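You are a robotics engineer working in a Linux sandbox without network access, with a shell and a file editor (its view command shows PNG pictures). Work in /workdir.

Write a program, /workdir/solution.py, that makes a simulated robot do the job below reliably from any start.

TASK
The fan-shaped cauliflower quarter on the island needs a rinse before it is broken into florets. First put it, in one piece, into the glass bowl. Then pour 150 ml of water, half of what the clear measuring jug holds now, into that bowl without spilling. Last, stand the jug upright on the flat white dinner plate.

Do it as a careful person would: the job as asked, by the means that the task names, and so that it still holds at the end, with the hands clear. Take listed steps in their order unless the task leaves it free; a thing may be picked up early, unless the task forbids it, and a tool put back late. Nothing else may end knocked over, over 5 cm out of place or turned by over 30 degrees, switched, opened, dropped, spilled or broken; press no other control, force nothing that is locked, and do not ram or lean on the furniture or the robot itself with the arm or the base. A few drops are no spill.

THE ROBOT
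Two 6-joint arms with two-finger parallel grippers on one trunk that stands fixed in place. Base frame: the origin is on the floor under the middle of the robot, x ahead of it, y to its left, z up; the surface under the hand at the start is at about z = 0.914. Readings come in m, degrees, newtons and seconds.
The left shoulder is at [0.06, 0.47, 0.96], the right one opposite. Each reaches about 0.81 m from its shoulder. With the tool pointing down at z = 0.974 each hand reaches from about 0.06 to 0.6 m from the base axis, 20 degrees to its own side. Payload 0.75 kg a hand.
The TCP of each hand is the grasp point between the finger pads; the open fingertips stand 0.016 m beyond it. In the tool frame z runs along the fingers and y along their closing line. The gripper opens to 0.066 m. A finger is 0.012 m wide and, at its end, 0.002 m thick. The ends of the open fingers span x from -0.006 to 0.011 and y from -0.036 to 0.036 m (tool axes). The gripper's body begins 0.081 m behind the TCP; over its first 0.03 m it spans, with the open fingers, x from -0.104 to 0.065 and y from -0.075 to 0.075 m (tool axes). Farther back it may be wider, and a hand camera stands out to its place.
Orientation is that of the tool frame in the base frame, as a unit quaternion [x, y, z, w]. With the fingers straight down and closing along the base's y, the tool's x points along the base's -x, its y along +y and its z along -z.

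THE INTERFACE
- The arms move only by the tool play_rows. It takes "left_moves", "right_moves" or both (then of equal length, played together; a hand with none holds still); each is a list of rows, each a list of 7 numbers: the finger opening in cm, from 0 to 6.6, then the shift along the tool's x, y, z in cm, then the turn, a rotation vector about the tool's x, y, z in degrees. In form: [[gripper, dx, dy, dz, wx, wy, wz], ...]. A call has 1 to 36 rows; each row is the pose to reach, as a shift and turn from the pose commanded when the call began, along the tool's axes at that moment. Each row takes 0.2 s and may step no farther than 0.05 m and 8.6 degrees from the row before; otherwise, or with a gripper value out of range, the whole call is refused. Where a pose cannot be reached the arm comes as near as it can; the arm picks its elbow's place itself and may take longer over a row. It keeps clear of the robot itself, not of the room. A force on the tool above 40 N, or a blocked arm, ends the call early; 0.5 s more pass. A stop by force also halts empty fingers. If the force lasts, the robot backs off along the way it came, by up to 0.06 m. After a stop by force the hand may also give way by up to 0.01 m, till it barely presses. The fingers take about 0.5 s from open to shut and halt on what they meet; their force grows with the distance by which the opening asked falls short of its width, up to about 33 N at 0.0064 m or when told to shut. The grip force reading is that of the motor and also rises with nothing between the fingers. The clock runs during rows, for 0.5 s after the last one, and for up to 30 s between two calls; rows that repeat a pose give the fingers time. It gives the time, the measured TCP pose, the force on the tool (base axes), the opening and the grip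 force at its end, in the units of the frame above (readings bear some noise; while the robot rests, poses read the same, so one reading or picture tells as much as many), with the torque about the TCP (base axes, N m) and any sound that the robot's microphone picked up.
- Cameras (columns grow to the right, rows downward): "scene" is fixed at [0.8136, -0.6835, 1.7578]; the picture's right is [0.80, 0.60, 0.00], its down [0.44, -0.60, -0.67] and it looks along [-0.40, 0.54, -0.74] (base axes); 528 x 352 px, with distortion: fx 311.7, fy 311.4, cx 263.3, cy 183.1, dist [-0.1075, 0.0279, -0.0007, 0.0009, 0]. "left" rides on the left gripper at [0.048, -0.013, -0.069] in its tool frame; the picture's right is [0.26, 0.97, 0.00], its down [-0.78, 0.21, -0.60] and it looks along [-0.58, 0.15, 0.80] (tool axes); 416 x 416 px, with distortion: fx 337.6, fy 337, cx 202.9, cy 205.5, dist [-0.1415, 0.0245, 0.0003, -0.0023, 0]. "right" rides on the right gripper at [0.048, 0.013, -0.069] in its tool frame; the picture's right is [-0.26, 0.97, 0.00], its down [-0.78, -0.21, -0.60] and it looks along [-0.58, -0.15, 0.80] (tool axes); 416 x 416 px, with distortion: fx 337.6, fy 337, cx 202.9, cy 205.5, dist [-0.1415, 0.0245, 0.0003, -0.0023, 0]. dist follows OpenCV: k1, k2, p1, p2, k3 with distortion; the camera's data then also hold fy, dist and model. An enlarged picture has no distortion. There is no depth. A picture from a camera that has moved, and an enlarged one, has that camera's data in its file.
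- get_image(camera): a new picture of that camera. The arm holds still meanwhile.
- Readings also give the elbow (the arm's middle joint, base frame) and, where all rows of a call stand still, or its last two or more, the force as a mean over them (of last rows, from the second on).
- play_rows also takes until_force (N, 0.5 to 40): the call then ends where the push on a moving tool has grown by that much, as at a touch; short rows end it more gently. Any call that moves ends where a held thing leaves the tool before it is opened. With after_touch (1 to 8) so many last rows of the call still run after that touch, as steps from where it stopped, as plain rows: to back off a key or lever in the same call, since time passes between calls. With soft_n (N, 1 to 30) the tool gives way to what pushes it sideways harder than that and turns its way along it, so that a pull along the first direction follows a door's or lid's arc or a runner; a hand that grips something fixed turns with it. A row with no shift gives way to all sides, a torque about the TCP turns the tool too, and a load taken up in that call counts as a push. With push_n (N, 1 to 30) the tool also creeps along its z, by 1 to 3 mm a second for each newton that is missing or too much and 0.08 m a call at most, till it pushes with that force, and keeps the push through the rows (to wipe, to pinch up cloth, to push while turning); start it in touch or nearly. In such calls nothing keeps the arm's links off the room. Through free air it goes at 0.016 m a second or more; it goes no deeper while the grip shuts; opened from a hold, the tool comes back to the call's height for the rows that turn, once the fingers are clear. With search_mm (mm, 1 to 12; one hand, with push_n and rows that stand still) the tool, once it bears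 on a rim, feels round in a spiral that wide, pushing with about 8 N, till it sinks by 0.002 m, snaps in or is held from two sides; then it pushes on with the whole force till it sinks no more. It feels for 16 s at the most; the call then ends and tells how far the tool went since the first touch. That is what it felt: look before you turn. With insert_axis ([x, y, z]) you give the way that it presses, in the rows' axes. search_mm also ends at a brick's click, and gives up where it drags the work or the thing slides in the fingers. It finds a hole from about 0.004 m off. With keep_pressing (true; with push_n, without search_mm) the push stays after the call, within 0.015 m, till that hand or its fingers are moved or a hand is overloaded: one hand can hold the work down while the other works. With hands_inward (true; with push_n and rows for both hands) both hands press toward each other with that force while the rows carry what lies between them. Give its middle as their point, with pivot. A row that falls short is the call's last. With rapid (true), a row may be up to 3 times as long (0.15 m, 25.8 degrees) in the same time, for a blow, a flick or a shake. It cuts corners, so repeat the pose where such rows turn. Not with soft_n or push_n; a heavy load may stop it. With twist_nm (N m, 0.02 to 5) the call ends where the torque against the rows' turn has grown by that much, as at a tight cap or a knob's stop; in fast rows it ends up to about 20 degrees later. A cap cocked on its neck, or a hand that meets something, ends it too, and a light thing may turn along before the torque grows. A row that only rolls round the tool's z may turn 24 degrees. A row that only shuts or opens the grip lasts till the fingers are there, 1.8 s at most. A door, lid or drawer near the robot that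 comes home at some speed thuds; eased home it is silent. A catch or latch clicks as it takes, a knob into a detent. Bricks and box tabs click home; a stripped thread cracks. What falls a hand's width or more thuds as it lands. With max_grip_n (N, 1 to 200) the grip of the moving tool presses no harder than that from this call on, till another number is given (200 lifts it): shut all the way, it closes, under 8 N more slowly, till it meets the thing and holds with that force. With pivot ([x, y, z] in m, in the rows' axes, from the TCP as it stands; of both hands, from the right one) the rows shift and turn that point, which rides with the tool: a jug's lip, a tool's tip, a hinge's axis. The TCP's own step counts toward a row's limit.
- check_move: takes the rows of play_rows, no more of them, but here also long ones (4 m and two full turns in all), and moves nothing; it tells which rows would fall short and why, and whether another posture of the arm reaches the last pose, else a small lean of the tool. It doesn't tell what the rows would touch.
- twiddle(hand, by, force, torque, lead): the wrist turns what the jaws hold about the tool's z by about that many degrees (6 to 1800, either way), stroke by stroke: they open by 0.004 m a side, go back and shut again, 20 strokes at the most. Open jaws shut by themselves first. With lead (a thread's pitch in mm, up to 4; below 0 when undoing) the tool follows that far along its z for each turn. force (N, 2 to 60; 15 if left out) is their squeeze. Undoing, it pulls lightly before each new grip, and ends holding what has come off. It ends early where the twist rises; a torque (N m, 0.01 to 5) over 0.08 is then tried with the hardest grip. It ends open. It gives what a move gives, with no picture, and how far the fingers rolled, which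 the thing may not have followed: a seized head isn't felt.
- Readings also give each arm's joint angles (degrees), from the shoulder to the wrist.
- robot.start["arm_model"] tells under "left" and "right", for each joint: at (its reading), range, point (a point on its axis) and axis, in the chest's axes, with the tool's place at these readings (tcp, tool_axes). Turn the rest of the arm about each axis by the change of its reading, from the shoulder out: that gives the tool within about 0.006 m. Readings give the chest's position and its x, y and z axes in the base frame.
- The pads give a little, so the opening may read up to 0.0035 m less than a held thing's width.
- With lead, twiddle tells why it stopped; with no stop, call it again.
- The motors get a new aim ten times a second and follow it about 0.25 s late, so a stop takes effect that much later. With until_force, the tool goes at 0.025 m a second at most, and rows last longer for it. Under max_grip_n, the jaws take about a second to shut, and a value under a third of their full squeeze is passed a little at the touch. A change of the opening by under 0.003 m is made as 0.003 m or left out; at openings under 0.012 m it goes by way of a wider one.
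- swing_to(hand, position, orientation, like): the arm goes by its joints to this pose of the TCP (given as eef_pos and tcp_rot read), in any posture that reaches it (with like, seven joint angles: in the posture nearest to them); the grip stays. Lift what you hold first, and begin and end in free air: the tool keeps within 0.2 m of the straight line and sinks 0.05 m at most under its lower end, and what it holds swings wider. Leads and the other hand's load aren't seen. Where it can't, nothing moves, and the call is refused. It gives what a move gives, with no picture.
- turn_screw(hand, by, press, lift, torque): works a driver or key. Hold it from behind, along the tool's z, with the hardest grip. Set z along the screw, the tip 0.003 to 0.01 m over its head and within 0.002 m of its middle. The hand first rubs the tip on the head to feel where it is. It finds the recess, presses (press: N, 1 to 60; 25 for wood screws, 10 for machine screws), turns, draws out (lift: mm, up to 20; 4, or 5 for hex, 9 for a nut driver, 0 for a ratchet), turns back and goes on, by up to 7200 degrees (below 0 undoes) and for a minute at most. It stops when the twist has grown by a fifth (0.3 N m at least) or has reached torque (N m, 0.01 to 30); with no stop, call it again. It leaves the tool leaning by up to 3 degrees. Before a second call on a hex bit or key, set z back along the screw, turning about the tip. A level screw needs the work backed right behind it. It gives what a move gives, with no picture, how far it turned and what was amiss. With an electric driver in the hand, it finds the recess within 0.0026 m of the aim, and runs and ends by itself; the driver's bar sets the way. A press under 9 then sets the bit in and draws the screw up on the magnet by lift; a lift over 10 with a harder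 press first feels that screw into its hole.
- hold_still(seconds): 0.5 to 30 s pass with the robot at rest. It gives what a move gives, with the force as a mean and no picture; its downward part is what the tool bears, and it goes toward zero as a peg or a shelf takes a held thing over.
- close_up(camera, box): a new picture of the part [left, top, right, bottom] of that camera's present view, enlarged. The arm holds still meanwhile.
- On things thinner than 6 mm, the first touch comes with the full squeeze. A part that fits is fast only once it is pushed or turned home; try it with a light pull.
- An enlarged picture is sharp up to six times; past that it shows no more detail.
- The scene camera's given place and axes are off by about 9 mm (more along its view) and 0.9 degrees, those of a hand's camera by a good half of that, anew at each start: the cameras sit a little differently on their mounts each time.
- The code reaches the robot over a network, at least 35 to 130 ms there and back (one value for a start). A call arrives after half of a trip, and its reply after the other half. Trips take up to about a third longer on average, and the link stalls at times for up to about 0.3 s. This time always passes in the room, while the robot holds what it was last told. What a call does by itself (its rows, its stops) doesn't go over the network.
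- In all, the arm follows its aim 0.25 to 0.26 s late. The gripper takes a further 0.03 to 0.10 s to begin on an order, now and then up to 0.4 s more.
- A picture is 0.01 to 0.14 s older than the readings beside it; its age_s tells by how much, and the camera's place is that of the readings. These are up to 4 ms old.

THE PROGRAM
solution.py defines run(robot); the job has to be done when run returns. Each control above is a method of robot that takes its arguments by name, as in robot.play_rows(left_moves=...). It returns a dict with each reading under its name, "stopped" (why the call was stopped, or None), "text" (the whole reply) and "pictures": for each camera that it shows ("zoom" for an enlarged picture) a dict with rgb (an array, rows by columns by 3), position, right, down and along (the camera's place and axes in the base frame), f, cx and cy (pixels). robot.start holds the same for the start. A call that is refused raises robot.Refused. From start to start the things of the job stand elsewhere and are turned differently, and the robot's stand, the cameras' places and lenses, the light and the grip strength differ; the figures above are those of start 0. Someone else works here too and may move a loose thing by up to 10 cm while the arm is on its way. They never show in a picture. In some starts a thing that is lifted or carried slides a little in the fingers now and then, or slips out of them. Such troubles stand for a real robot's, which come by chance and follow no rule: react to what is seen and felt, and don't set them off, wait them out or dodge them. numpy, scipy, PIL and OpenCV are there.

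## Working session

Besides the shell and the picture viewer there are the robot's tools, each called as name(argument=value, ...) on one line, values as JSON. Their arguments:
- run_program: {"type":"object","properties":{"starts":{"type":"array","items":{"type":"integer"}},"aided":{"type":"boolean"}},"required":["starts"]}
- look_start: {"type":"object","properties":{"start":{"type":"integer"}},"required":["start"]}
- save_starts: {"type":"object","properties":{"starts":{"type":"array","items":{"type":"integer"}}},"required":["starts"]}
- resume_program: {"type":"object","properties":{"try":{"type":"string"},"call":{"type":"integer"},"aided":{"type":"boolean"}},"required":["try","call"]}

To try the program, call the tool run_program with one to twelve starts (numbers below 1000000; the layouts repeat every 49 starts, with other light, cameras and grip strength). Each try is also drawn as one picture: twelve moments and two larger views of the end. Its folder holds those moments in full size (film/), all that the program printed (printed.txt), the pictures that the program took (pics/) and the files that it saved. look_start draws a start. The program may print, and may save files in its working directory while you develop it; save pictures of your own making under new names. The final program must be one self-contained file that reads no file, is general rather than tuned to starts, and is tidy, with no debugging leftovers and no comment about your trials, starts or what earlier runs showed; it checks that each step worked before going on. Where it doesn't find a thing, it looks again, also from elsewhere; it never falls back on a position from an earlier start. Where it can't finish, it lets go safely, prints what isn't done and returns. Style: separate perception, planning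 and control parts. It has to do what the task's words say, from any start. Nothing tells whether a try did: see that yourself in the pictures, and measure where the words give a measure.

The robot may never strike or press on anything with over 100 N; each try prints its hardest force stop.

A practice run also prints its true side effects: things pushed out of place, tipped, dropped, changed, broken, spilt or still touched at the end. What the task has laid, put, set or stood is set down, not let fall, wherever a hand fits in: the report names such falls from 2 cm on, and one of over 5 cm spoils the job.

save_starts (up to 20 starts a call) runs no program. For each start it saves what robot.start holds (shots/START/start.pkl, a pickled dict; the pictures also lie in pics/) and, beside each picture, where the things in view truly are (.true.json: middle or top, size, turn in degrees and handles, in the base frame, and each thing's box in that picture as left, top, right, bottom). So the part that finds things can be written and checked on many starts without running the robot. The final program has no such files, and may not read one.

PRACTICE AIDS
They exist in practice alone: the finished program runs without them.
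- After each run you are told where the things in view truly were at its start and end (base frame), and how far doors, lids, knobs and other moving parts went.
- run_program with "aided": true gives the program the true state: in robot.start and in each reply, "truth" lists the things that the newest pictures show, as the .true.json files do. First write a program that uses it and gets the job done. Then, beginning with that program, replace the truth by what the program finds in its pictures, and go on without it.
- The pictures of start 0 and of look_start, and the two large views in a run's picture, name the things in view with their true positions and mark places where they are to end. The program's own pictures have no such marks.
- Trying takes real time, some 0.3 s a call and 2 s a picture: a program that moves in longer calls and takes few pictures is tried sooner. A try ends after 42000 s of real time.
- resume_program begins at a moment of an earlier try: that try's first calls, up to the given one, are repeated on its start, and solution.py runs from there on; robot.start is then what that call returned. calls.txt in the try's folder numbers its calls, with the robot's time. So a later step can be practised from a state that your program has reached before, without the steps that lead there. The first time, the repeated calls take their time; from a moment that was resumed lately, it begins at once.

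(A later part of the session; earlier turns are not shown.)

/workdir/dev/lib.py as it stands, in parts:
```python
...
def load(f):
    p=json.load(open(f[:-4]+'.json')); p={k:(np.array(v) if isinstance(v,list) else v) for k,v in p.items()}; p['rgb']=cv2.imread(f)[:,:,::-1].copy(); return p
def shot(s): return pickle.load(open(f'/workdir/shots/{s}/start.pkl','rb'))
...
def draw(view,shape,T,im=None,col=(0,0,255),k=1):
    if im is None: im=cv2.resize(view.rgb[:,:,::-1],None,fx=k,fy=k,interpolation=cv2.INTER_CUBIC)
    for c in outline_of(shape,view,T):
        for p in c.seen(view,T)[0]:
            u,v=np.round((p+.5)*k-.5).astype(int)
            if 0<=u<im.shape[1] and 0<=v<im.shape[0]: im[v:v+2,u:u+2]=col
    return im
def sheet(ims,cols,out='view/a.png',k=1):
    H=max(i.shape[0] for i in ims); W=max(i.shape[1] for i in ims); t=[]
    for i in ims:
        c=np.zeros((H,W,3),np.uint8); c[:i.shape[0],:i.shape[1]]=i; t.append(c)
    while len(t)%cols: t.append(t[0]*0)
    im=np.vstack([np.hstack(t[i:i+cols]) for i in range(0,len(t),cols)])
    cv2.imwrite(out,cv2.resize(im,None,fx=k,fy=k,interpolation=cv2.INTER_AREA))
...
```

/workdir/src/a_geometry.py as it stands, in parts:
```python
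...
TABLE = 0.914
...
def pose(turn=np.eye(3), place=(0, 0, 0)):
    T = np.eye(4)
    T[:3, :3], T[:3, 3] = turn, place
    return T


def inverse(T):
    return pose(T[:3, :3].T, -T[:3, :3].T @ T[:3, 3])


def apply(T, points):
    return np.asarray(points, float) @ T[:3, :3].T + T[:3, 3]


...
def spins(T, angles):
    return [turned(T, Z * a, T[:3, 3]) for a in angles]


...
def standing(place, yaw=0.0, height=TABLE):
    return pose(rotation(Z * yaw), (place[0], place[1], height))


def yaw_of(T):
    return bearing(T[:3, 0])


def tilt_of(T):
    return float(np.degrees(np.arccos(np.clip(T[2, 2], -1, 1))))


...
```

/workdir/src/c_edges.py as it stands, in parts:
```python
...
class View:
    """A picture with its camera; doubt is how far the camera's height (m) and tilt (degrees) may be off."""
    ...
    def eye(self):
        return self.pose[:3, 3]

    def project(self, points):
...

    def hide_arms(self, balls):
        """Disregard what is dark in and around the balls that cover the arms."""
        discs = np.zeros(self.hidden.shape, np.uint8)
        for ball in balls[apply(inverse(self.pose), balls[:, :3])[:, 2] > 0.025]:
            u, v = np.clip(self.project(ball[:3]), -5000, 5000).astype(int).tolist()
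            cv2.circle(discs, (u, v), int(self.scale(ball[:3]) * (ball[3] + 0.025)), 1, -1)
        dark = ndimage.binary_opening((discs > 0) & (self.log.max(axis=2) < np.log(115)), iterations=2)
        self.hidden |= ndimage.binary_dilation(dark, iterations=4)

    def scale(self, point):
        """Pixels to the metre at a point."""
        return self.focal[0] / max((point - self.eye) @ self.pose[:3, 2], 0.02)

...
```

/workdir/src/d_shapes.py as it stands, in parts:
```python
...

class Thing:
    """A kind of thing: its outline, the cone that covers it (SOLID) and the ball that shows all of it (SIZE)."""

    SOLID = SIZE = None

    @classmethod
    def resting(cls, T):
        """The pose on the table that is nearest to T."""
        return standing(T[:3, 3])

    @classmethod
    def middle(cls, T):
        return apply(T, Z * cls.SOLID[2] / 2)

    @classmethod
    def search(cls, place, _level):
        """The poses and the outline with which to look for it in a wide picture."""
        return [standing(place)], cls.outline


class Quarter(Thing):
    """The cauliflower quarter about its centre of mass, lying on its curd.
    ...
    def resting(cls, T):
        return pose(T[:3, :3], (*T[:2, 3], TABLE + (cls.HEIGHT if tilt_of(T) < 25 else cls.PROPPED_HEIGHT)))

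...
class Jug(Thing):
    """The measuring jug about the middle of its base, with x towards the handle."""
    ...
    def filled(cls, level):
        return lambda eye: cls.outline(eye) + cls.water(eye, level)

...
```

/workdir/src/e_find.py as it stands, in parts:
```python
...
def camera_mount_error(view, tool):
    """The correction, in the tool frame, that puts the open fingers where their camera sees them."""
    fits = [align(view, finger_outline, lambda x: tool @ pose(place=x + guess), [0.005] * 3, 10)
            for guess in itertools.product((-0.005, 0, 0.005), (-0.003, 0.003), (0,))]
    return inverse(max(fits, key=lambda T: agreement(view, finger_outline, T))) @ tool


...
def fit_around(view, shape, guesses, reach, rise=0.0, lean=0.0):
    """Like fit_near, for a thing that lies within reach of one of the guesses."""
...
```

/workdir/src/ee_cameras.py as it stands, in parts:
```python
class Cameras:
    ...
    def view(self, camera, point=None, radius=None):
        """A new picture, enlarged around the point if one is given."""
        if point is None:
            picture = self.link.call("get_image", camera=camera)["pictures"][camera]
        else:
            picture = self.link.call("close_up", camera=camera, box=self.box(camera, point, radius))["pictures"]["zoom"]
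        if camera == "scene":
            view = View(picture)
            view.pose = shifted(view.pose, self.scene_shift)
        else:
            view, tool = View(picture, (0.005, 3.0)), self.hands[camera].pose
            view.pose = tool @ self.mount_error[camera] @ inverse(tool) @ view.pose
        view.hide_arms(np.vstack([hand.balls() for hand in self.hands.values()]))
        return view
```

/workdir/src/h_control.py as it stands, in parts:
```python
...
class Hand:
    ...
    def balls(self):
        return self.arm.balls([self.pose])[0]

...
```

```bash
cd /workdir; cat runs/018_start4/log.txt | cut -c1-220; ls runs/018_start4/o*
```

```text
[0] survey ...
[2]   fit 002s Bowl 0.78 [0.396, 0.105, 0.921] yaw 0 tilt 1.1 d [-4, -5, 7] [0.1, -1.1, 0.3]
[4]   fit 004s Plate 0.71 [0.388, -0.36, 0.923] yaw -0 tilt 0.8 d [-7, 0, 9] [0.4, -0.7, -0.1]
[6]   fit 006s Quarter 0.56 [0.467, 0.292, 0.969] yaw 1 tilt 1.4 d [-13, -8, 17] [-0.2, -1.4, 1.0]
[8]   fit 008s Jug 0.71 [0.392, -0.104, 0.91] yaw -92 tilt 1.2 d [2, 1, -4] [1.0, -1.0, -91.7]
[9]   fit 009s Block 0.91 [0.775, -0.239, 0.931] yaw -0 tilt 1.0 d [-15, -4, 17] [0.2, -1.0, -0.2]
[9] survey ok t=0   ([0.356, -0.133, 0.986], -92.0, 0, 0.914)
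[9] step ...
[10]   fit 010s Quarter 0.56 [0.468, 0.292, 0.968] yaw 1 tilt 1.5 d [0, 1, 16] [0.2, -0.1, 0.1]
[10] prop_up ...
[15]   fit 015l Quarter 0.68 [0.442, 0.293, 0.949] yaw 1 tilt 3.9 d [-26, 1, -3] [3.6, 0.1, -0.1]
[16]   fit 016s Quarter 0.58 [0.469, 0.293, 0.967] yaw 1 tilt 2.0 d [1, 1, 15] [0.4, -0.5, -0.0]
[19]   fit 019l Quarter 0.71 [0.444, 0.292, 0.95] yaw -3 tilt 2.5 d [2, -1, 0] [-1.3, 0.4, -3.4]
[26] prop_up ok t=34   ([0.476, 0.227, 0.967], -100.0, 53, 0.92)
[26] step ok t=34   ([0.476, 0.227, 0.967], -100.0, 53, 0.92)
[26] done ...
[27]   fit 027s Bowl 0.75 [0.37, 0.105, 0.921] yaw 0 tilt 1.0 d [0, 0, 7] [0.1, -1.0, 0.4]
[28]   pale 0.4
[28] done ok t=34  False ([0.476, 0.227, 0.967], -100.0, 53, 0.92)
[28] step ...
[29]   fit 029s Quarter 0.61 [0.455, 0.252, 0.978] yaw 9 tilt 52.3 d [-1, -2, 17] [-2.6, -1.3, 4.4]
[29] move_into_bowl ...
[31] pinch ...
[36]   fit 036l Quarter 0.62 [0.461, 0.25, 0.958] yaw 6 tilt 54.0 d [7, -2, -3] [1.3, 1.4, -3.1]
[37]   fit 037s Quarter 0.61 [0.454, 0.251, 0.98] yaw 9 tilt 52.7 d [-1, -1, 19] [0.6, -0.4, -0.2]
[41]   fit 041l Quarter 0.62 [0.46, 0.25, 0.959] yaw 6 tilt 53.9 d [-1, 0, 0] [0.1, -0.4, -0.0]
[44]   fit 044l Quarter 0.53 [0.461, 0.249, 0.959] yaw 6 tilt 53.4 d [1, -1, 0] [-0.0, -1.5, 0.1]
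[48] pinch ok t=59 w=0.0304 g=8.5 bias=[1, -2, 1][-0.4, -0.6, -0.1] q=[14.0, 4.0, 99.0, 34.0, 62.0, 3.0]  ([0.476, 0.227, 0.967], -99.0, 53, 0.92)
[49]   fit 049s Bowl 0.70 [0.378, 0.104, 0.92] yaw 0 tilt 1.2 d [1, 1, 6] [0.2, -1.2, 0.1]
[55] lower ...
[56]   fit 056r Bowl 0.71 [0.361, 0.101, 0.92] yaw 1 tilt 2.9 d [-17, -3, 6] [1.8, 2.4, 0.6]
[56]   fit 056r Quarter 0.49 [0.379, 0.126, 1.095] yaw 4 tilt 59.9 d [9, 15, 4] [7.5, -3.3, -3.5]
[62] lower ok t=81 w=0.0304 g=8.6 bias=[-2, 1, 23][-2.4, -2.1, 0.1] q=[41.0, -1.0, 97.0, 21.0, 54.0, 35.0]  ([0.381, 0.085, 0.999], -103.0, 56, 0.951)
[62] lower ...
[63]   fit 063r Bowl 0.61 [0.363, 0.104, 0.919] yaw 0 tilt 3.4 d [-15, 0, 5] [2.8, 1.9, 0.2]
[63]   fit 063r Quarter 0.49 [0.375, 0.115, 0.995] yaw 7 tilt 55.8 d [6, 13, 3] [1.8, 2.3, -0.1]
[68] lower ok t=87 w=0.0304 g=8.6 bias=[0, -2, 16][-1.8, -1.3, -0.1] q=[42.0, -1.0, 101.0, 21.0, 50.0, 35.0]  ([0.375, 0.083, 0.983], -103.0, 56, 0.935)
[72] move_into_bowl ok t=95   ([0.383, 0.08, 0.969], -108.0, 62, 0.92)
[72] step ok t=95   ([0.383, 0.08, 0.969], -108.0, 62, 0.92)
[72] done ...
[73]   fit 073s Bowl 0.62 [0.377, 0.104, 0.921] yaw 0 tilt 1.1 d [-1, -1, 7] [0.1, -1.1, 0.2]
[74]   pale 1.0
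[74] done ok t=95  True ([0.383, 0.08, 0.969], -108.0, 62, 0.92)
[74] step ...
[75]   fit 075s Bowl 0.63 [0.377, 0.104, 0.921] yaw 0 tilt 1.1 d [0, 0, 7] [0.1, -1.1, 0.2]
[76]   fit 076s Plate 0.71 [0.368, -0.361, 0.923] yaw -0 tilt 0.9 d [0, 0, 9] [0.4, -0.8, -0.2]
[77]   fit 077s Jug 0.71 [0.372, -0.105, 0.91] yaw -92 tilt 1.3 d [0, 0, -4] [-0.0, -1.3, 0.0]
[77] plan right handle 300 [0.483, -0.08, 0.966] yaw -60 tilt 0.0 h 0.06
[80]   fit 080r Jug 0.57 [0.349, -0.111, 0.912] yaw -92 tilt 3.1 d [-23, -6, -2] [2.9, 1.2, -0.5]
[81]   fit 081s Jug 0.60 [0.377, -0.103, 0.902] yaw -92 tilt 0.6 d [4, 2, -12] [0.3, -0.5, -0.8]
[82]   fit 082r Jug 0.65 [0.354, -0.112, 0.91] yaw -95 tilt 2.5 d [5, -1, -2] [-0.6, -0.3, -2.4]
[82]   level 082r 0.42 38.0 mm 278 ml
[82] plan right handle 300 [0.456, -0.089, 0.966] yaw -60 tilt 0.0 h 0.06
[82] take ...
[87]   fit 087r Jug 0.33 [0.341, -0.111, 0.898] yaw -88 tilt 5.7 d [-8, 0, -16] [3.4, 4.6, 4.4]
[91]   fit 091r Jug 0.30 [0.341, -0.108, 0.89] yaw -92 tilt 8.8 d [0, 3, -9] [0.8, 3.1, -3.6]
[91] take SETBACK the jug is not where it was
[91] step SETBACK the jug is not where it was
[91] d, self, *a, **k))
                                             ~^^^^^^^^^^^^^^^^^^^^
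  File "solution.py", line 1761, in _
    try: r = old(self, *a, **k)
             ~~~^^^^^^^^^^^^^^^
  File "solution.py", line 1593, in take
    J = space.approach(hand, Jug, space.things[Jug], grip.tool, carry.posture, (0.1, 0.055))
  File "solution.py", line 1382, in approach
    T = self.look_closely(hand, kind, T, 0.02 if stage else 0.04)
  File "solution.py", line 1362, in look_closely
    raise Setback(f"the {kind.__name__.lower()} is not where it was")
<run_path>.Setback: the jug is not where it was

runs/018_start4/o002s.jpg
runs/018_start4/o004s.jpg
runs/018_start4/o006s.jpg
runs/018_start4/o008s.jpg
runs/018_start4/o009s.jpg
runs/018_start4/o010s.jpg
runs/018_start4/o015l.jpg
runs/018_start4/o016s.jpg
runs/018_start4/o019l.jpg
runs/018_start4/o027s.jpg
runs/018_start4/o029s.jpg
runs/018_start4/o036l.jpg
runs/018_start4/o037s.jpg
runs/018_start4/o041l.jpg
runs/018_start4/o044l.jpg
runs/018_start4/o049s.jpg
runs/018_start4/o056r.jpg
runs/018_start4/o063r.jpg
runs/018_start4/o073s.jpg
runs/018_start4/o075s.jpg
runs/018_start4/o076s.jpg
runs/018_start4/o077s.jpg
runs/018_start4/o080r.jpg
runs/018_start4/o081s.jpg
runs/018_start4/o082r.jpg
runs/018_start4/o087r.jpg
runs/018_start4/o091r.jpg
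```

```bash
cd /workdir; cat runs/018_start2/log.txt | cut -c1-220; echo; cat runs/018_start6/log.txt | cut -c1-220; cat dev/tile.py
```

```text
[0] survey ...
[2]   fit 002s Bowl 0.78 [0.421, 0.17, 0.916] yaw 0 tilt 0.9 d [1, 0, 2] [0.1, 0.9, 0.0]
[4]   fit 004s Plate 0.86 [0.359, -0.308, 0.918] yaw 0 tilt 0.7 d [4, 2, 4] [-0.3, 0.6, 0.3]
[6]   fit 006s Quarter 0.54 [0.482, 0.362, 0.966] yaw -160 tilt 57.9 d [2, -2, 5] [-5.7, 1.4, 11.4]
[8]   fit 008s Jug 0.69 [0.412, -0.053, 0.912] yaw 8 tilt 0.7 d [2, 2, -2] [-0.4, 0.6, 7.8]
[9]   fit 009s Block 0.71 [0.784, -0.154, 0.914] yaw -0 tilt 0.1 d [-1, -4, 0] [-0.1, -0.0, -0.0]
[9] survey ok t=0   ([0.45, -0.049, 0.986], 6.0, 0, 0.914)
[9] step ...
[10]   fit 010s Quarter 0.53 [0.475, 0.375, 0.956] yaw -153 tilt 65.8 d [-7, 13, -5] [-9.1, -0.0, 5.1]
[10] move_into_bowl ...
[10] move_into_bowl SETBACK no hand can get at the quarter's narrow end
[10] step SETBACK no hand can get at the quarter's narrow end
[10] on.py", line 1715, in <lambda>
    setattr(cls, name, lambda self, *a, **k: f(old, self, *a, **k))
                                             ~^^^^^^^^^^^^^^^^^^^^
  File "solution.py", line 1761, in _
    try: r = old(self, *a, **k)
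             ~~~^^^^^^^^^^^^^^^
  File "solution.py", line 1483, in move_into_bowl
    hand, posture = self.choose_hand(Q, Pinch.TOOL)
                    ~~~~~~~~~~~~~~~~^^^^^^^^^^^^^^^
  File "solution.py", line 1453, in choose_hand
    raise Setback("no hand can get at the quarter's narrow end")
<run_path>.Setback: no hand can get at the quarter's narrow end


[0] survey ...
[2]   fit 002s Bowl 0.72 [0.514, 0.165, 0.919] yaw 0 tilt 0.2 d [4, 5, 5] [-0.2, -0.1, 0.3]
[4]   fit 004s Plate 0.86 [0.466, -0.322, 0.919] yaw 0 tilt 0.2 d [1, 3, 5] [-0.2, 0.1, 0.1]
[6]   fit 006s Quarter 0.60 [0.545, 0.337, 0.95] yaw 0 tilt 0.4 d [1, 5, -2] [-0.3, -0.3, 0.3]
[8]   fit 008s Jug 0.68 [0.523, -0.074, 0.916] yaw -168 tilt 0.2 d [3, 1, 2] [-0.1, 0.3, -167.9]
[9]   fit 009s Block 0.71 [0.855, -0.203, 0.917] yaw -0 tilt 0.4 d [0, 2, 3] [-0.1, 0.4, -0.0]
[9] survey ok t=0   ([0.508, -0.071, 0.986], -170.0, 0, 0.914)
[9] step ...
[10]   fit 010s Quarter 0.60 [0.545, 0.337, 0.95] yaw 0 tilt 0.4 d [0, 0, -2] [0.0, 0.0, -0.0]
[10] prop_up ...
[14]   fit 014l Quarter 0.63 [0.535, 0.346, 0.962] yaw -7 tilt 3.1 d [-10, 10, 10] [3.4, 0.3, -7.7]
[15]   fit 015s Quarter 0.60 [0.545, 0.337, 0.95] yaw 0 tilt 0.4 d [0, 0, -2] [0.0, -0.0, -0.0]
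[18]   fit 018l Quarter 0.65 [0.537, 0.333, 0.958] yaw -2 tilt 0.7 d [2, -13, -4] [-2.4, -0.2, 5.3]
[26] prop_up ok t=33   ([0.574, 0.277, 0.967], -105.0, 53, 0.92)
[26] step ok t=33   ([0.574, 0.277, 0.967], -105.0, 53, 0.92)
[26] done ...
[27]   fit 027s Bowl 0.72 [0.504, 0.174, 0.918] yaw 0 tilt 0.2 d [0, 0, 4] [-0.2, -0.1, 0.1]
[28]   pale 0.32
[28] done ok t=33  False ([0.574, 0.277, 0.967], -105.0, 53, 0.92)
[28] step ...
[29]   fit 029s Quarter 0.65 [0.549, 0.308, 0.96] yaw 4 tilt 53.5 d [0, 13, -1] [-0.4, 0.1, -1.4]
[29] move_into_bowl ...
[31] pinch ...
[36]   fit 036l Quarter 0.57 [0.549, 0.3, 0.957] yaw -1 tilt 54.3 d [0, -8, -4] [0.3, 2.2, -4.6]
[37]   fit 037s Quarter 0.66 [0.549, 0.308, 0.959] yaw 4 tilt 53.5 d [0, 0, -2] [-0.0, -0.0, 0.1]
[40]   fit 040l Quarter 0.60 [0.553, 0.3, 0.958] yaw 0 tilt 54.1 d [4, 0, 1] [0.1, -1.0, 0.8]
[44]   fit 044l Quarter 0.53 [0.555, 0.3, 0.958] yaw 0 tilt 53.7 d [2, 0, 0] [-0.2, -1.0, -0.0]
[50] pinch ok t=61 w=0.0312 g=7.8 bias=[-2, -2, 23][-0.5, -2.9, -0.1] q=[4.0, 25.0, 68.0, 34.0, 81.0, -3.0]  ([0.574, 0.277, 0.967], -104.0, 53, 0.92)
[51]   fit 051s Bowl 0.11 [0.493, 0.217, 0.896] yaw 0 tilt 1.4 d [-11, 50, -18] [0.5, -1.3, 0.2]
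[53]   fit 053s Bowl 0.72 [0.436, 0.119, 0.917] yaw 0 tilt 0.3 d [6, 4, 3] [-0.3, -0.0, 0.0]
[53] move_into_bowl SETBACK there is no way from the quarter to the bowl
[53] step SETBACK there is no way from the quarter to the bowl
[53] *a, **k)
             ~~~^^^^^^^^^^^^^^^
  File "solution.py", line 1444, in step
    self.move_into_bowl(Q)
    ~~~~~~~~~~~~~~~~~~~^^^
  File "solution.py", line 1715, in <lambda>
    setattr(cls, name, lambda self, *a, **k: f(old, self, *a, **k))
                                             ~^^^^^^^^^^^^^^^^^^^^
  File "solution.py", line 1761, in _
    try: r = old(self, *a, **k)
             ~~~^^^^^^^^^^^^^^^
  File "solution.py", line 1491, in move_into_bowl
    raise Setback("there is no way from the quarter to the bowl")
<run_path>.Setback: there is no way from the quarter to the bowl

import sys, cv2, numpy as np
out=sys.argv[1]; cols=int(sys.argv[2]); fs=sys.argv[3:]
ims=[cv2.imread(f) for f in fs]
H=max(i.shape[0] for i in ims); W=max(i.shape[1] for i in ims)
t=[]
for f,i in zip(fs,ims):
    c=np.zeros((H,W,3),np.uint8); c[:i.shape[0],:i.shape[1]]=i
    cv2.putText(c,f.split('/')[-1][:-4],(3,14),0,0.45,(0,255,0),1)
    t.append(c)
while len(t)%cols: t.append(np.zeros((H,W,3),np.uint8))
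cv2.imwrite(out,np.vstack([np.hstack(t[i:i+cols]) for i in range(0,len(t),cols)]))
```

```bash
cd /workdir; python3 dev/tile.py view/a.png 3 runs/018_start4/o0{56r,63r,80r,82r,87r,91r}.jpg; python3 dev/tile.py view/b.png 2 runs/018_start2/o0{06s,10s}.jpg runs/018_start4/o0{06s,28s}.jpg runs/018_start4/o029s.jpg 2>/dev/null || python3 dev/tile.py view/b.png 2 runs/018_start2/o0{06s,10s}.jpg runs/018_start4/o0{06s,29s}.jpg
```

```text
(no output)
```

View /workdir/view/a.png

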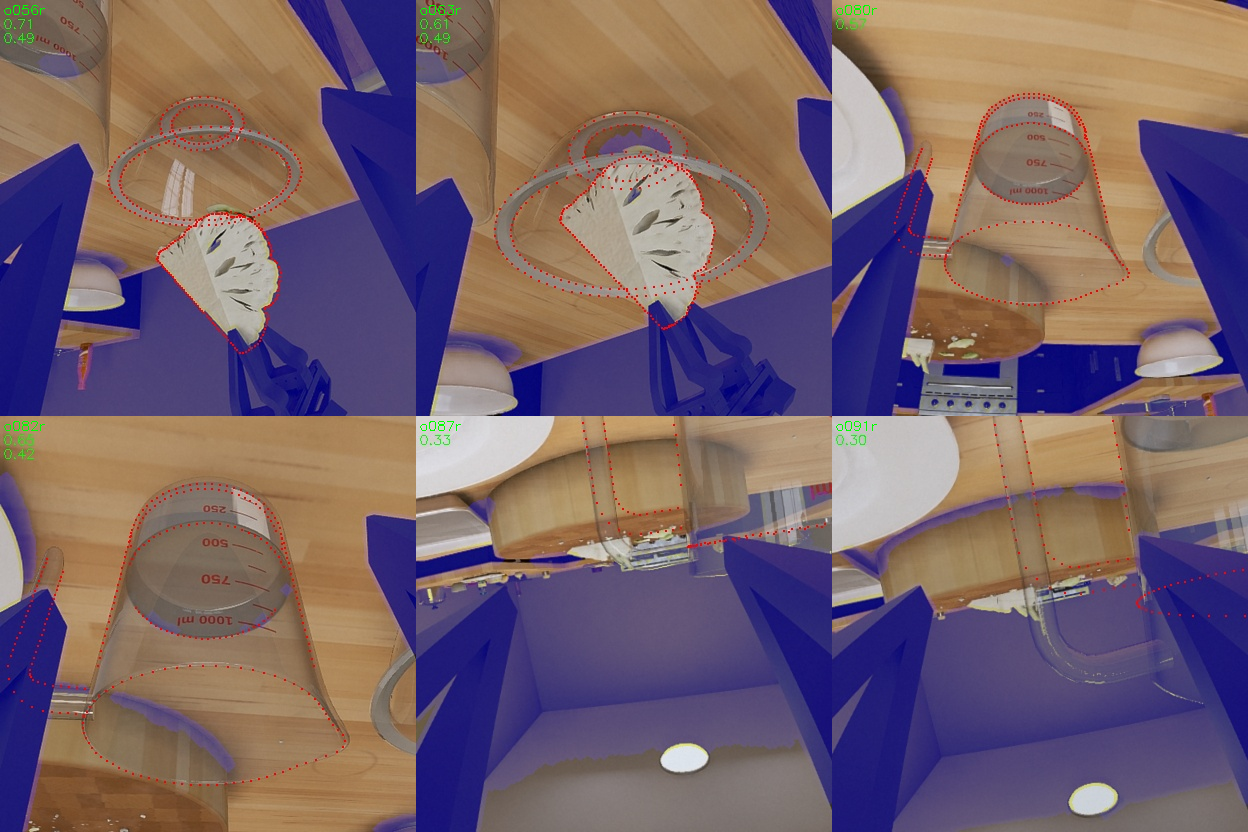

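View /workdir/view/b.png

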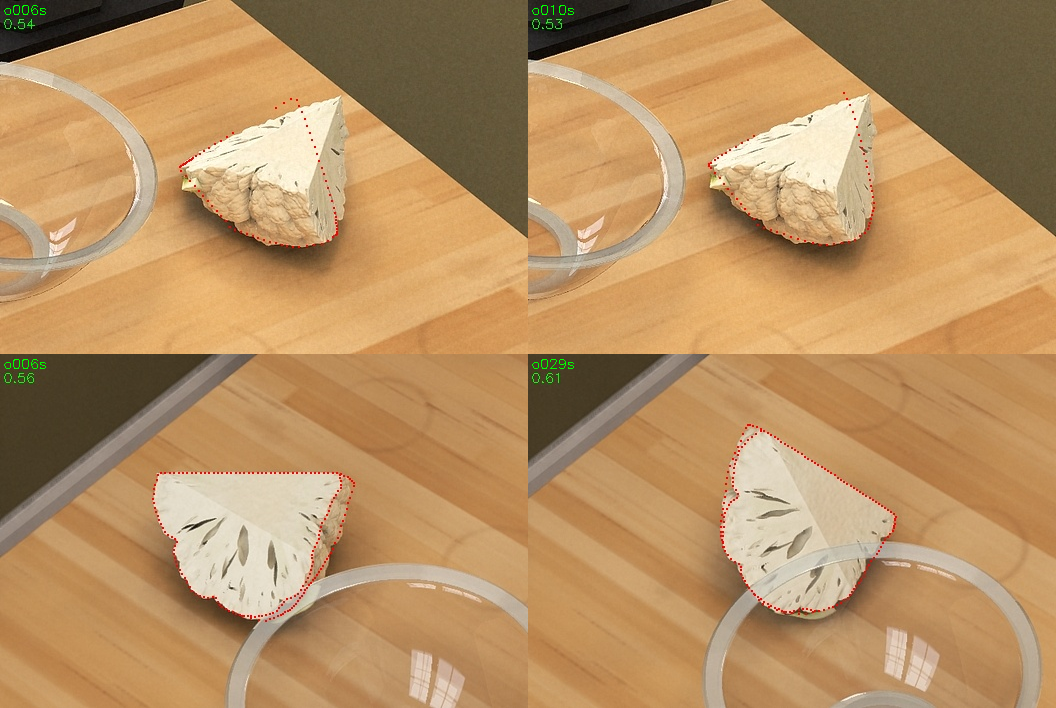

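```bash
cd /workdir; cat >> dev/lib.py <<'EOF'
def vload(f, hide=True):
    d=pickle.load(open(f,'rb')); rgb=cv2.imdecode(d['png'],1)
    v=View(dict(right=d['pose'][:3,0],down=d['pose'][:3,1],along=d['pose'][:3,2],position=d['pose'][:3,3],f=d['focal'][0],fy=d['focal'][1],cx=d['centre'][0],cy=d['centre'][1],dist=d['lens'],rgb=rgb),d['doubt'])
    if hide: v.hidden=np.unpackbits(d['hidden'])[:v.hidden.size].reshape(v.hidden.shape).astype(bool)
    v.truth=d['truth']; v.extra=d.get('extra'); return v
EOF
python3 - <<'EOF'
exec(open('dev/lib.py').read())
ims=[]
for f in ['087r','091r','082r','044l','019l']:
    v=vload(f'runs/018_start4/v{f}.pkl'); im=(255*(v.rgb[:,:,::-1]/255.)**0.6).astype(np.uint8); ims.append(im)
s=shot(4); im=s['pictures']['right']['rgb'][:,:,::-1]; ims.append((255*(im/255.)**0.6).astype(np.uint8))
sheet(ims,3)
EOF
```

```text
(no output)
```

View /workdir/view/a.png

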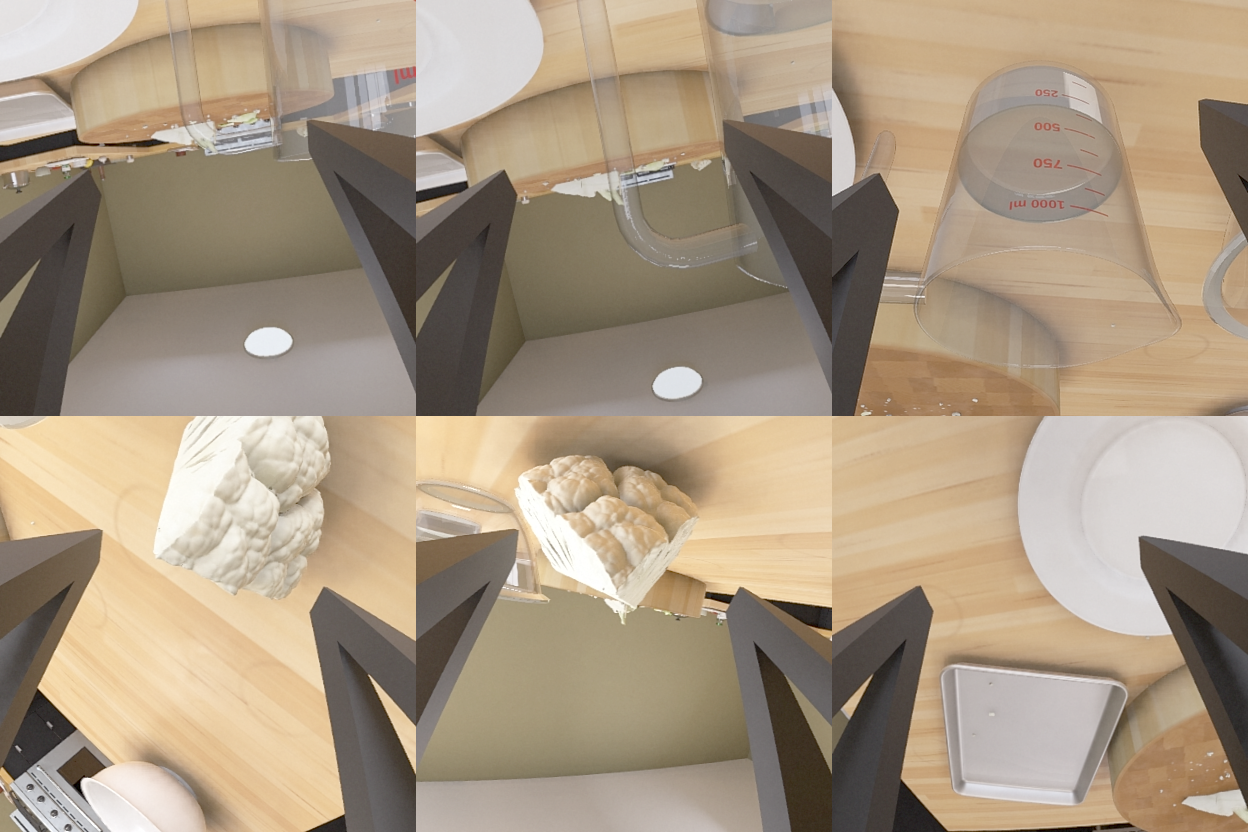

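```bash
cd /workdir; cat > /tmp/t.py <<'EOF'
exec(open('dev/lib.py').read())
ims=[]
for s_ in (4,6,11):
  s=shot(s_)
  for side in ('left','right'):
    v=View(s['pictures'][side]); T=pose(Rotation.from_quat(s[side+'_tcp_rot']).as_matrix(), s[side+'_eef_pos'])
    E=camera_mount_error(v,T); v.pose=T@E@inverse(T)@v.pose
    im=(255*(v.rgb[:,:,::-1]/255.)**0.6).astype(np.uint8).copy()
    C=np.array([(8.3,0,16),(-3,0,16),(-9.7,0,-25),(-14,0,-50),(10.7,10,0),(15,26,-26),(5,40,-50)])/1000
    for sd in (-1,1):
        P=(C+(0,.033,0))*(1,sd,1)
        px=v.project(apply(T,P)); 
        cv2.polylines(im,[cv2.convexHull(px.astype(np.int32))],True,(0,0,255),1)
    ims.append(im)
sheet(ims,3)
EOF
python3 /tmp/t.py
```

```text
(no output)
```

View /workdir/view/a.png

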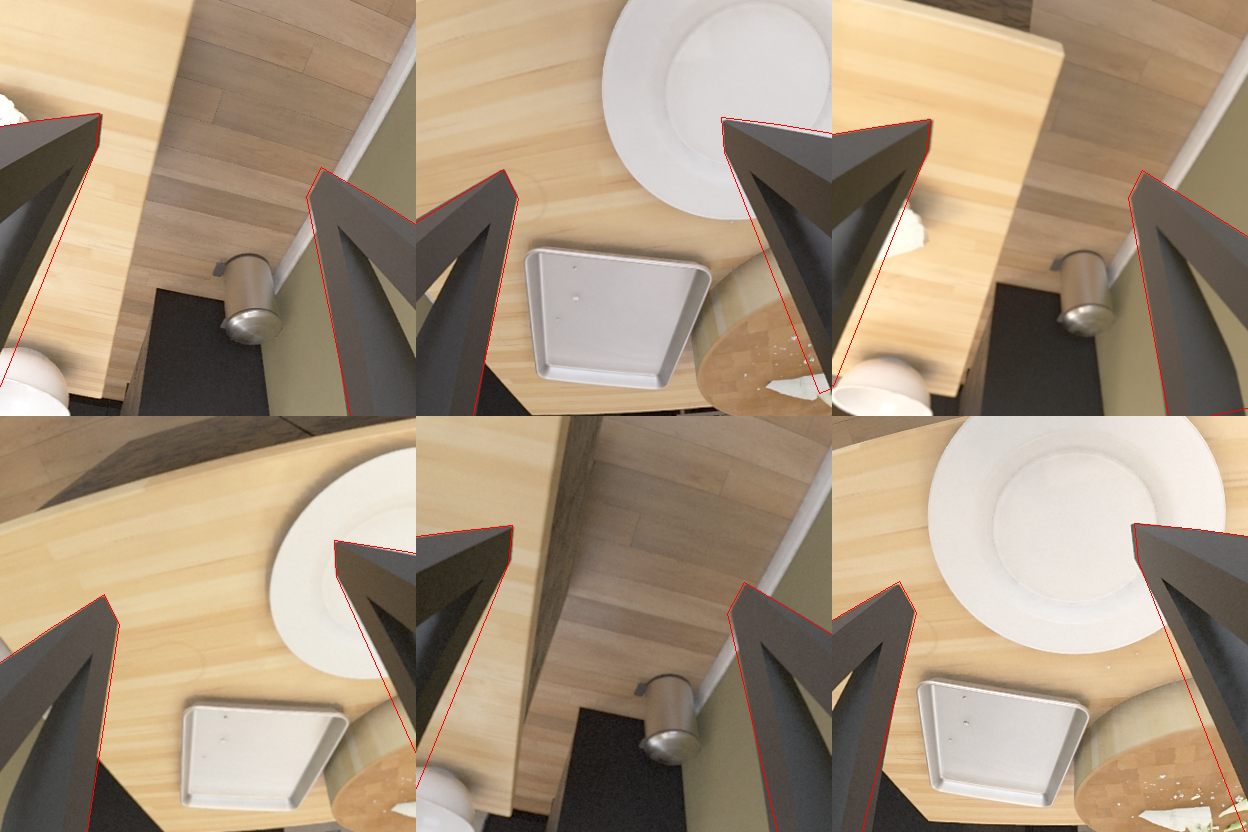

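```bash
cd /workdir; python3 - <<'EOF'
import re
p='src/c_edges.py'; s=open(p).read()
a=s.index("    def hide_arms"); b=s.index("    def scale(")
s=s[:a]+'''    def hide_arm(self, balls):
        """Disregard what is dark in and around the balls that cover an arm."""
        discs = np.zeros(self.hidden.shape, np.uint8)
        for ball in balls[apply(inverse(self.pose), balls[:, :3])[:, 2] > 0.05]:
            u, v = np.clip(self.project(ball[:3]), -5000, 5000).astype(int).tolist()
            cv2.circle(discs, (u, v), int(self.scale(ball[:3]) * (ball[3] + 0.02)), 1, -1)
        dark = ndimage.binary_opening((discs > 0) & (self.log.max(axis=2) < np.log(110)), iterations=2)
        self.hidden |= ndimage.binary_dilation(dark, iterations=4)

    def hide_solid(self, corners):
        """Disregard the part of the picture that a convex solid covers."""
        cover = np.zeros(self.hidden.shape, np.uint8)
        cv2.fillConvexPoly(cover, cv2.convexHull(self.project(corners).astype(np.int32)), 1)
        self.hidden |= ndimage.binary_dilation(cover, iterations=5)

'''+s[b:]
open(p,'w').write(s)
p='src/d_shapes.py'; s=open(p).read()
s=s.replace('''class Thing:''','''def finger_solids(opening):
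    """The corners of the two fingers (tool frame)."""
    corners = np.array([(8.3, 0, 16), (-3, 0, 16), (-9.7, 0, -25), (-14, 0, -50), (10.7, 10, 0), (15, 26, -26),
                        (5, 40, -50)]) / 1000
    return [(corners + Y * opening / 2) * (1, side, 1) for side in (-1, 1)]


class Thing:''',1)
open(p,'w').write(s)
p='src/ee_cameras.py'; s=open(p).read()
s=s.replace('''        view.hide_arms(np.vstack([hand.balls() for hand in self.hands.values()]))
''','''            for corners in finger_solids(self.hands[camera].width):
                view.hide_solid(apply(tool, corners))
        for hand in self.hands.values():
            if hand.side != camera:
                view.hide_arm(hand.balls())
''')
open(p,'w').write(s)
EOF
cat > /tmp/t.py <<'EOF'
exec(open('dev/lib.py').read())
s=shot(4); side='right'
v=View(s['pictures'][side]); T=pose(Rotation.from_quat(s[side+'_tcp_rot']).as_matrix(), s[side+'_eef_pos'])
E=camera_mount_error(v,T); on=E@inverse(T)@v.pose
ims=[]
for f in ['080r','082r','087r','091r']:
    v=vload(f'runs/018_start4/v{f}.pkl',False); tool=v.pose@inverse(on)
    for c in finger_solids(.066): v.hide_solid(apply(tool,c))
    g=standing((.349,-.111),-92)
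    sc,J=fit_around(v,Jug.filled(.041),spins(g,(0,-10,10)),.04)
    print(f,sc,J[:3,3],yaw_of(J),tilt_of(J),'handle',apply(J,(.0965,0,.094)),'in tool',apply(inverse(tool)@J,(.0965,0,.094)))
    im=draw(v,Jug.filled(.041),J); ims.append(im)
sheet(ims,2)
EOF
python3 /tmp/t.py
```

```text
080r 0.5737364209858151 [ 0.349 -0.111  0.912] -94.39660344404837 3.1173544358526226 handle [ 0.344 -0.212  1.001] in tool [-0.072 -0.12   0.135]
082r 0.6679410246606121 [ 0.349 -0.111  0.912] -93.15103265122424 3.281060618045594 handle [ 0.346 -0.212  1.001] in tool [-0.074 -0.121  0.135]
087r 0.33189701095850205 [ 0.349 -0.116  0.896] -90.74390365917903 4.7947691511595005 handle [ 0.356 -0.212  0.99 ] in tool [ 0.013 -0.004  0.112]
091r 0.46280399305788184 [ 0.348 -0.113  0.919] -96.20776524332346 4.02115293016373 handle [ 0.342 -0.214  1.008] in tool [-0.008  0.     0.029]
```

View /workdir/view/a.png

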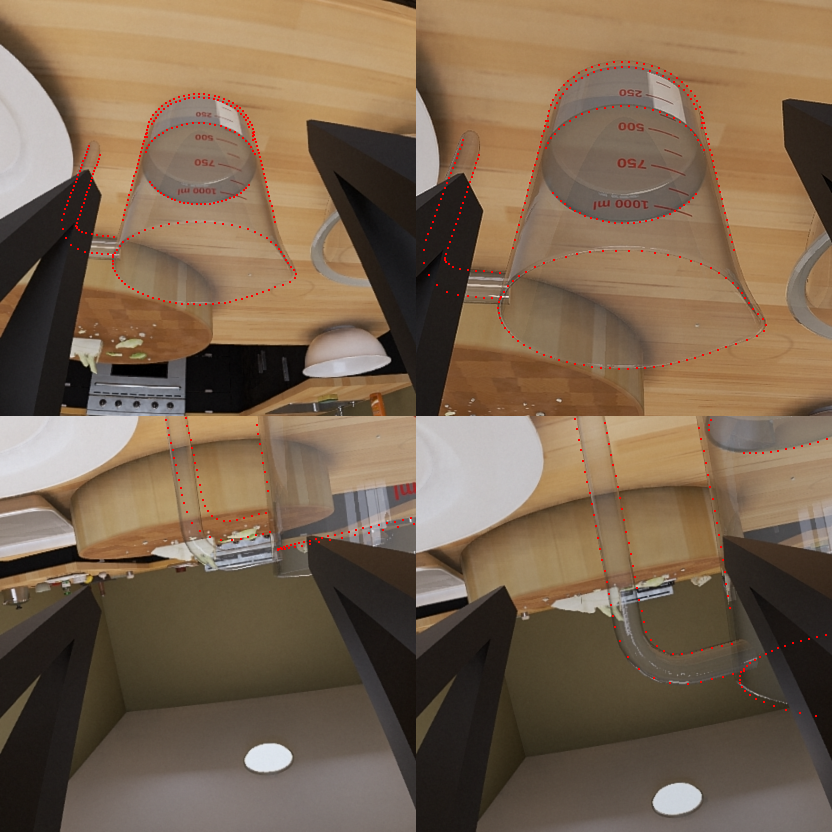

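```bash
cd /workdir; cat dev/t_routes.py; for p in 30 45; do sed "s/^exec(open('dev\/lib.py').read())/exec(open('dev\/lib.py').read()); HANDLE_PITCH=$p/" dev/t_routes.py > /tmp/r$p.py; (python3 /tmp/r$p.py 0 > /tmp/r$p.txt 2>&1 &) ; done; sleep 100; paste <(cut -c1-90 /tmp/r30.txt) <(cut -c1-90 /tmp/r45.txt) | column -t -s$'\t' | head -60
```

```text
exec(open('dev/lib.py').read())
import time
st=shot(0); arms=[Arm(h,st) for h in('left','right')]; grips=list(Grip.every(arms)); rng=np.random.default_rng(int(sys.argv[1]))
for s in range(49):
    t=truth(s); q=t['quarter']['centre']; j=t['jug']
    W={Bowl:standing(t['bowl']['centre']),Plate:standing(t['plate']['centre']),Block:standing((q[0]+.291,q[1]-.53)),Jug:standing(np.array(j['centre'])-.012*heading(j['yaw']),j['yaw'])}
    tab=np.float32([(q[0]-.235,q[1]+.12),(q[0]-.235,-1),(1.2,-1),(1.2,q[1]+.12)])
    if sys.argv[1]!='0':
        for _ in range(99):
            k=[Bowl,Plate,Jug][rng.integers(3)]; V=dict(W); V[k]=turned(shifted(W[k],heading(rng.uniform(0,360))*rng.uniform(.05,.1)),Z*rng.uniform(-30,30),W[k][:3,3])
            if clearance(placed_balls([V[Jug]],Jug.BALLS),without(V,Jug))>.01 and V[k][0,3]>q[0]-.235+.06 and level_distance(V[Plate][:3,3],V[Block][:3,3])>.34: W=V; break
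    t0=time.time(); R=JugRoutes(grips,W,tab,W[Jug]); C=R.chain(True)
    o=[f"{c.grip.arm.side[0]}{'' if c.grip.carries else 'rim'}{'' if c.side is None else 'P'}{yaw_of(c.path[-1]):.0f}{'^' if c.path[1][2,3]>TABLE+.1 else ''}" for c in C] if C else ['NONE',k.__name__,W[k][:2,3].round(2)]
    if sys.argv[1]=='0' or not C or time.time()-t0>4: print(s,f'{R.before[0]:.1f}',*o,f'{time.time()-t0:.0f}s',end=' | ',flush=True)bash: column: command not found
```

```bash
cd /workdir; cat /tmp/r30.txt; echo; echo; cat /tmp/r45.txt
```

```text
0 3.5 r-120 lP-135 l-148 r165 1s | 1 4.6 lrim141 r-159 lP-120 l-105 r-105 1s | 2 4.4 rrim-39 r-120 lP-120 l-135 r180 1s | 3 3.1 rrim-139 lP-135 l-135 r165 1s | 4 1.3 rP-60 r-60 1s | 5 2.9 r-120 rP165 r165 1s | 6 2.2 lP-120 l-150 r180 1s | 7 3.2 rrim-142 rP165 r165 1s | 8 3.0 r-157 lP-135 l-150 r180 1s | 9 3.2 r-150 lP-135 l-150 r180 1s | 10 3.9 r-105 lP-120 l-120 r-120 1s | 11 1.6 rP165 r150 1s | 12 4.0 r-120 lP-135 l-135 r165 1s | 13 3.2 r-165 lP-135 l-135 r-165 1s | 14 3.6 r-120 lP-135 l-150 r180 1s | 15 3.2 r165 lP-120 l-135 r-165 1s | 16 4.6 rrim-67 r-120 lP-135 l-135 r180 1s | 17 3.2 r-105 lP-105 l-105 r-105 1s | 18 3.3 r-120 lP-120 l-145 r180 1s | 19 2.5 lP60^ l89^ r90 1s | 20 2.5 rrim-21 rP-60 r-60 1s | 21 3.2 r-120 lP-120 l-120 r-120 1s | 22 2.2 lP-120 l-135 r-165 1s | 23 2.5 rP-60 r-60 1s | 24 2.1 lP-120 l-105 r-105 1s | 25 2.2 lP105^ l105^ r105 1s | 26 3.1 rrim105 rP165 r165 1s | 27 3.0 rrim165 lP-135 l-150 r180 1s | 28 3.2 r180 lP-135 l-150 r165 1s | 29 1.8 rP165 r165 1s | 30 2.2 lP-120 l-105 r-105 1s | 31 3.3 r-120 lP-120 l-135 r180 1s | 32 4.0 lrim-26 r-116 lP-120 l-116 r-120 1s | 33 3.3 r-94 lP-120 l-105 r-105 1s | 34 4.8 lrim-49 r-120 lP-120 l-135 r-165 1s | 35 3.3 r-120 lP-120 l-135 r165 1s | 36 2.1 lP-120 l-105 r-105 1s | 37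 3.2 r-178 lP-135 l-150 r180 1s | 38 3.5 lrim-108 lP-120 l-108 r-105 1s | 39 3.4 r-120 lP-120 l-135 r180 1s | 40 2.0 rP165 r165 1s | 41 5.8 rrim135 r-150 lP-135 l-150 r180 1s | 42 3.2 r-120 lP-120 l-150 r180 1s | 43 3.3 r-150 lP-120 l-150 r-165 0s | 44 2.2 lP-135 l-135 r180 1s | 45 3.3 r-120 lP-120 l-135 r-165 1s | 46 3.3 r-120 lP-120 l-150 r-165 1s | 47 2.2 lP-135 l-150 r180 1s | 48 4.6 lrim-27 r-120 lP-120 l-150 r180 1s | 

0 3.5 r-133 lP-135 l-148 r180 1s | 1 4.0 lrim-174 lP-105 l-150 r-165 1s | 2 4.7 rrim-39 r-120 lP-120 l-135 r-165 1s | 3 3.4 rrim-169 lP-165 l-165 r180 1s | 4 3.2 rrim-167 lP-135 l-165 r180 1s | 5 3.7 r-135 lP-135 l-165 r180 1s | 6 2.8 lP-150 l-150 r-165 1s | 7 3.4 rrim-157 lP-135 l-150 r180 1s | 8 4.4 rrim128 r165 lP-135 l-150 r-165 1s | 9 3.1 r-165 lP-135 l-150 r-165 1s | 10 4.6 rrim-39 r-120 lP-135 l-150 r-165 1s | 11 3.2 r165 lP-150 l180 r165 1s | 12 4.8 rrim-50 rrim-155 lP-135 l-150 r180 1s | 13 2.2 lP-120 l-135 r-165 1s | Traceback (most recent call last):
  File "/tmp/r45.py", line 13, in <module>
    o=[f"{c.grip.arm.side[0]}{'' if c.grip.carries else 'rim'}{'' if c.side is None else 'P'}{yaw_of(c.path[-1]):.0f}{'^' if c.path[1][2,3]>TABLE+.1 else ''}" for c in C] if C else ['NONE',k.__name__,W[k][:2,3].round(2)]
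                                                                                                                                                                                             ^
NameError: name 'k' is not defined
```

```bash
cd /workdir; cat > /tmp/t.py <<'EOF'
exec(open('dev/lib.py').read())
import time
V=[(f,vload(f)) for f in ['runs/018_start2/v006s.pkl','runs/018_start4/v006s.pkl','runs/018_start4/v029s.pkl','runs/018_start6/v006s.pkl','runs/018_start6/v029s.pkl']]
for d in sorted(glob.glob('runs/007_*')):
    f=sorted(glob.glob(d+'/pics/001*.png'))[0]; v=View(load(f)); v.truth=None; V.append((d,v))
for f,v in V:
    ray=v.pose[:3,:3]@np.append((v.size/2-v.centre)/v.focal,1); p=v.eye+ray*(TABLE+.04-v.eye[2])/ray[2]
    t0=time.time(); o=[]
    for turn in (np.eye(3),Quarter.PROPPED):
        g=spins(Quarter.resting(pose(turn,p)),range(0,360,15))
        sc,T=fit_around(v,Quarter.outline,g,.035,lean=4.)
        o.append(f'{sc:.2f} yaw {yaw_of(T):5.0f} tilt {tilt_of(T):3.0f} z {T[2,3]:.3f}')
    print(f[5:],*o,f'{time.time()-t0:.1f}s',sep=' | ')
EOF
python3 /tmp/t.py
```

```text
018_start2/v006s.pkl | 0.68 yaw     1 tilt   2 z 0.952 | 0.51 yaw  -160 tilt  57 z 0.968 | 1.1s
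018_start4/v006s.pkl | 0.56 yaw     1 tilt   1 z 0.968 | 0.56 yaw    29 tilt  31 z 0.975 | 1.1s
018_start4/v029s.pkl | 0.47 yaw   -41 tilt   6 z 0.947 | 0.61 yaw     9 tilt  52 z 0.978 | 1.0s
018_start6/v006s.pkl | 0.60 yaw     0 tilt   0 z 0.950 | 0.42 yaw   -83 tilt  50 z 0.968 | 1.1s
018_start6/v029s.pkl | 0.28 yaw   170 tilt   5 z 0.952 | 0.65 yaw     4 tilt  53 z 0.959 | 1.1s
007_start0 | 0.66 yaw     0 tilt   1 z 0.975 | 0.65 yaw   171 tilt  56 z 0.951 | 1.1s
007_start16 | 0.64 yaw     0 tilt   2 z 0.944 | 0.33 yaw     1 tilt  39 z 0.958 | 1.0s
007_start21 | 0.59 yaw    -0 tilt   1 z 0.979 | 0.50 yaw    42 tilt  47 z 0.982 | 1.1s
007_start24 | 0.56 yaw    -0 tilt   2 z 0.973 | 0.30 yaw   -43 tilt  51 z 0.950 | 1.2s
007_start28 | 0.65 yaw    -0 tilt   0 z 0.963 | 0.48 yaw   174 tilt  48 z 0.977 | 1.1s
007_start29 | 0.63 yaw     0 tilt   1 z 0.975 | 0.32 yaw   171 tilt  51 z 0.980 | 1.2s
007_start4 | 0.52 yaw     1 tilt   1 z 0.967 | 0.51 yaw    30 tilt  30 z 0.976 | 1.2s
007_start48 | 0.70 yaw     0 tilt   2 z 0.948 | 0.41 yaw   -63 tilt  60 z 0.961 | 1.1s
007_start6 | 0.56 yaw     0 tilt   1 z 0.950 | 0.39 yaw   -83 tilt  50 z 0.966 | 1.2s
007_start8 | 0.62 yaw    -0 tilt   1 z 0.953 | 0.32 yaw   177 tilt  63 z 0.966 | 1.1s
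```

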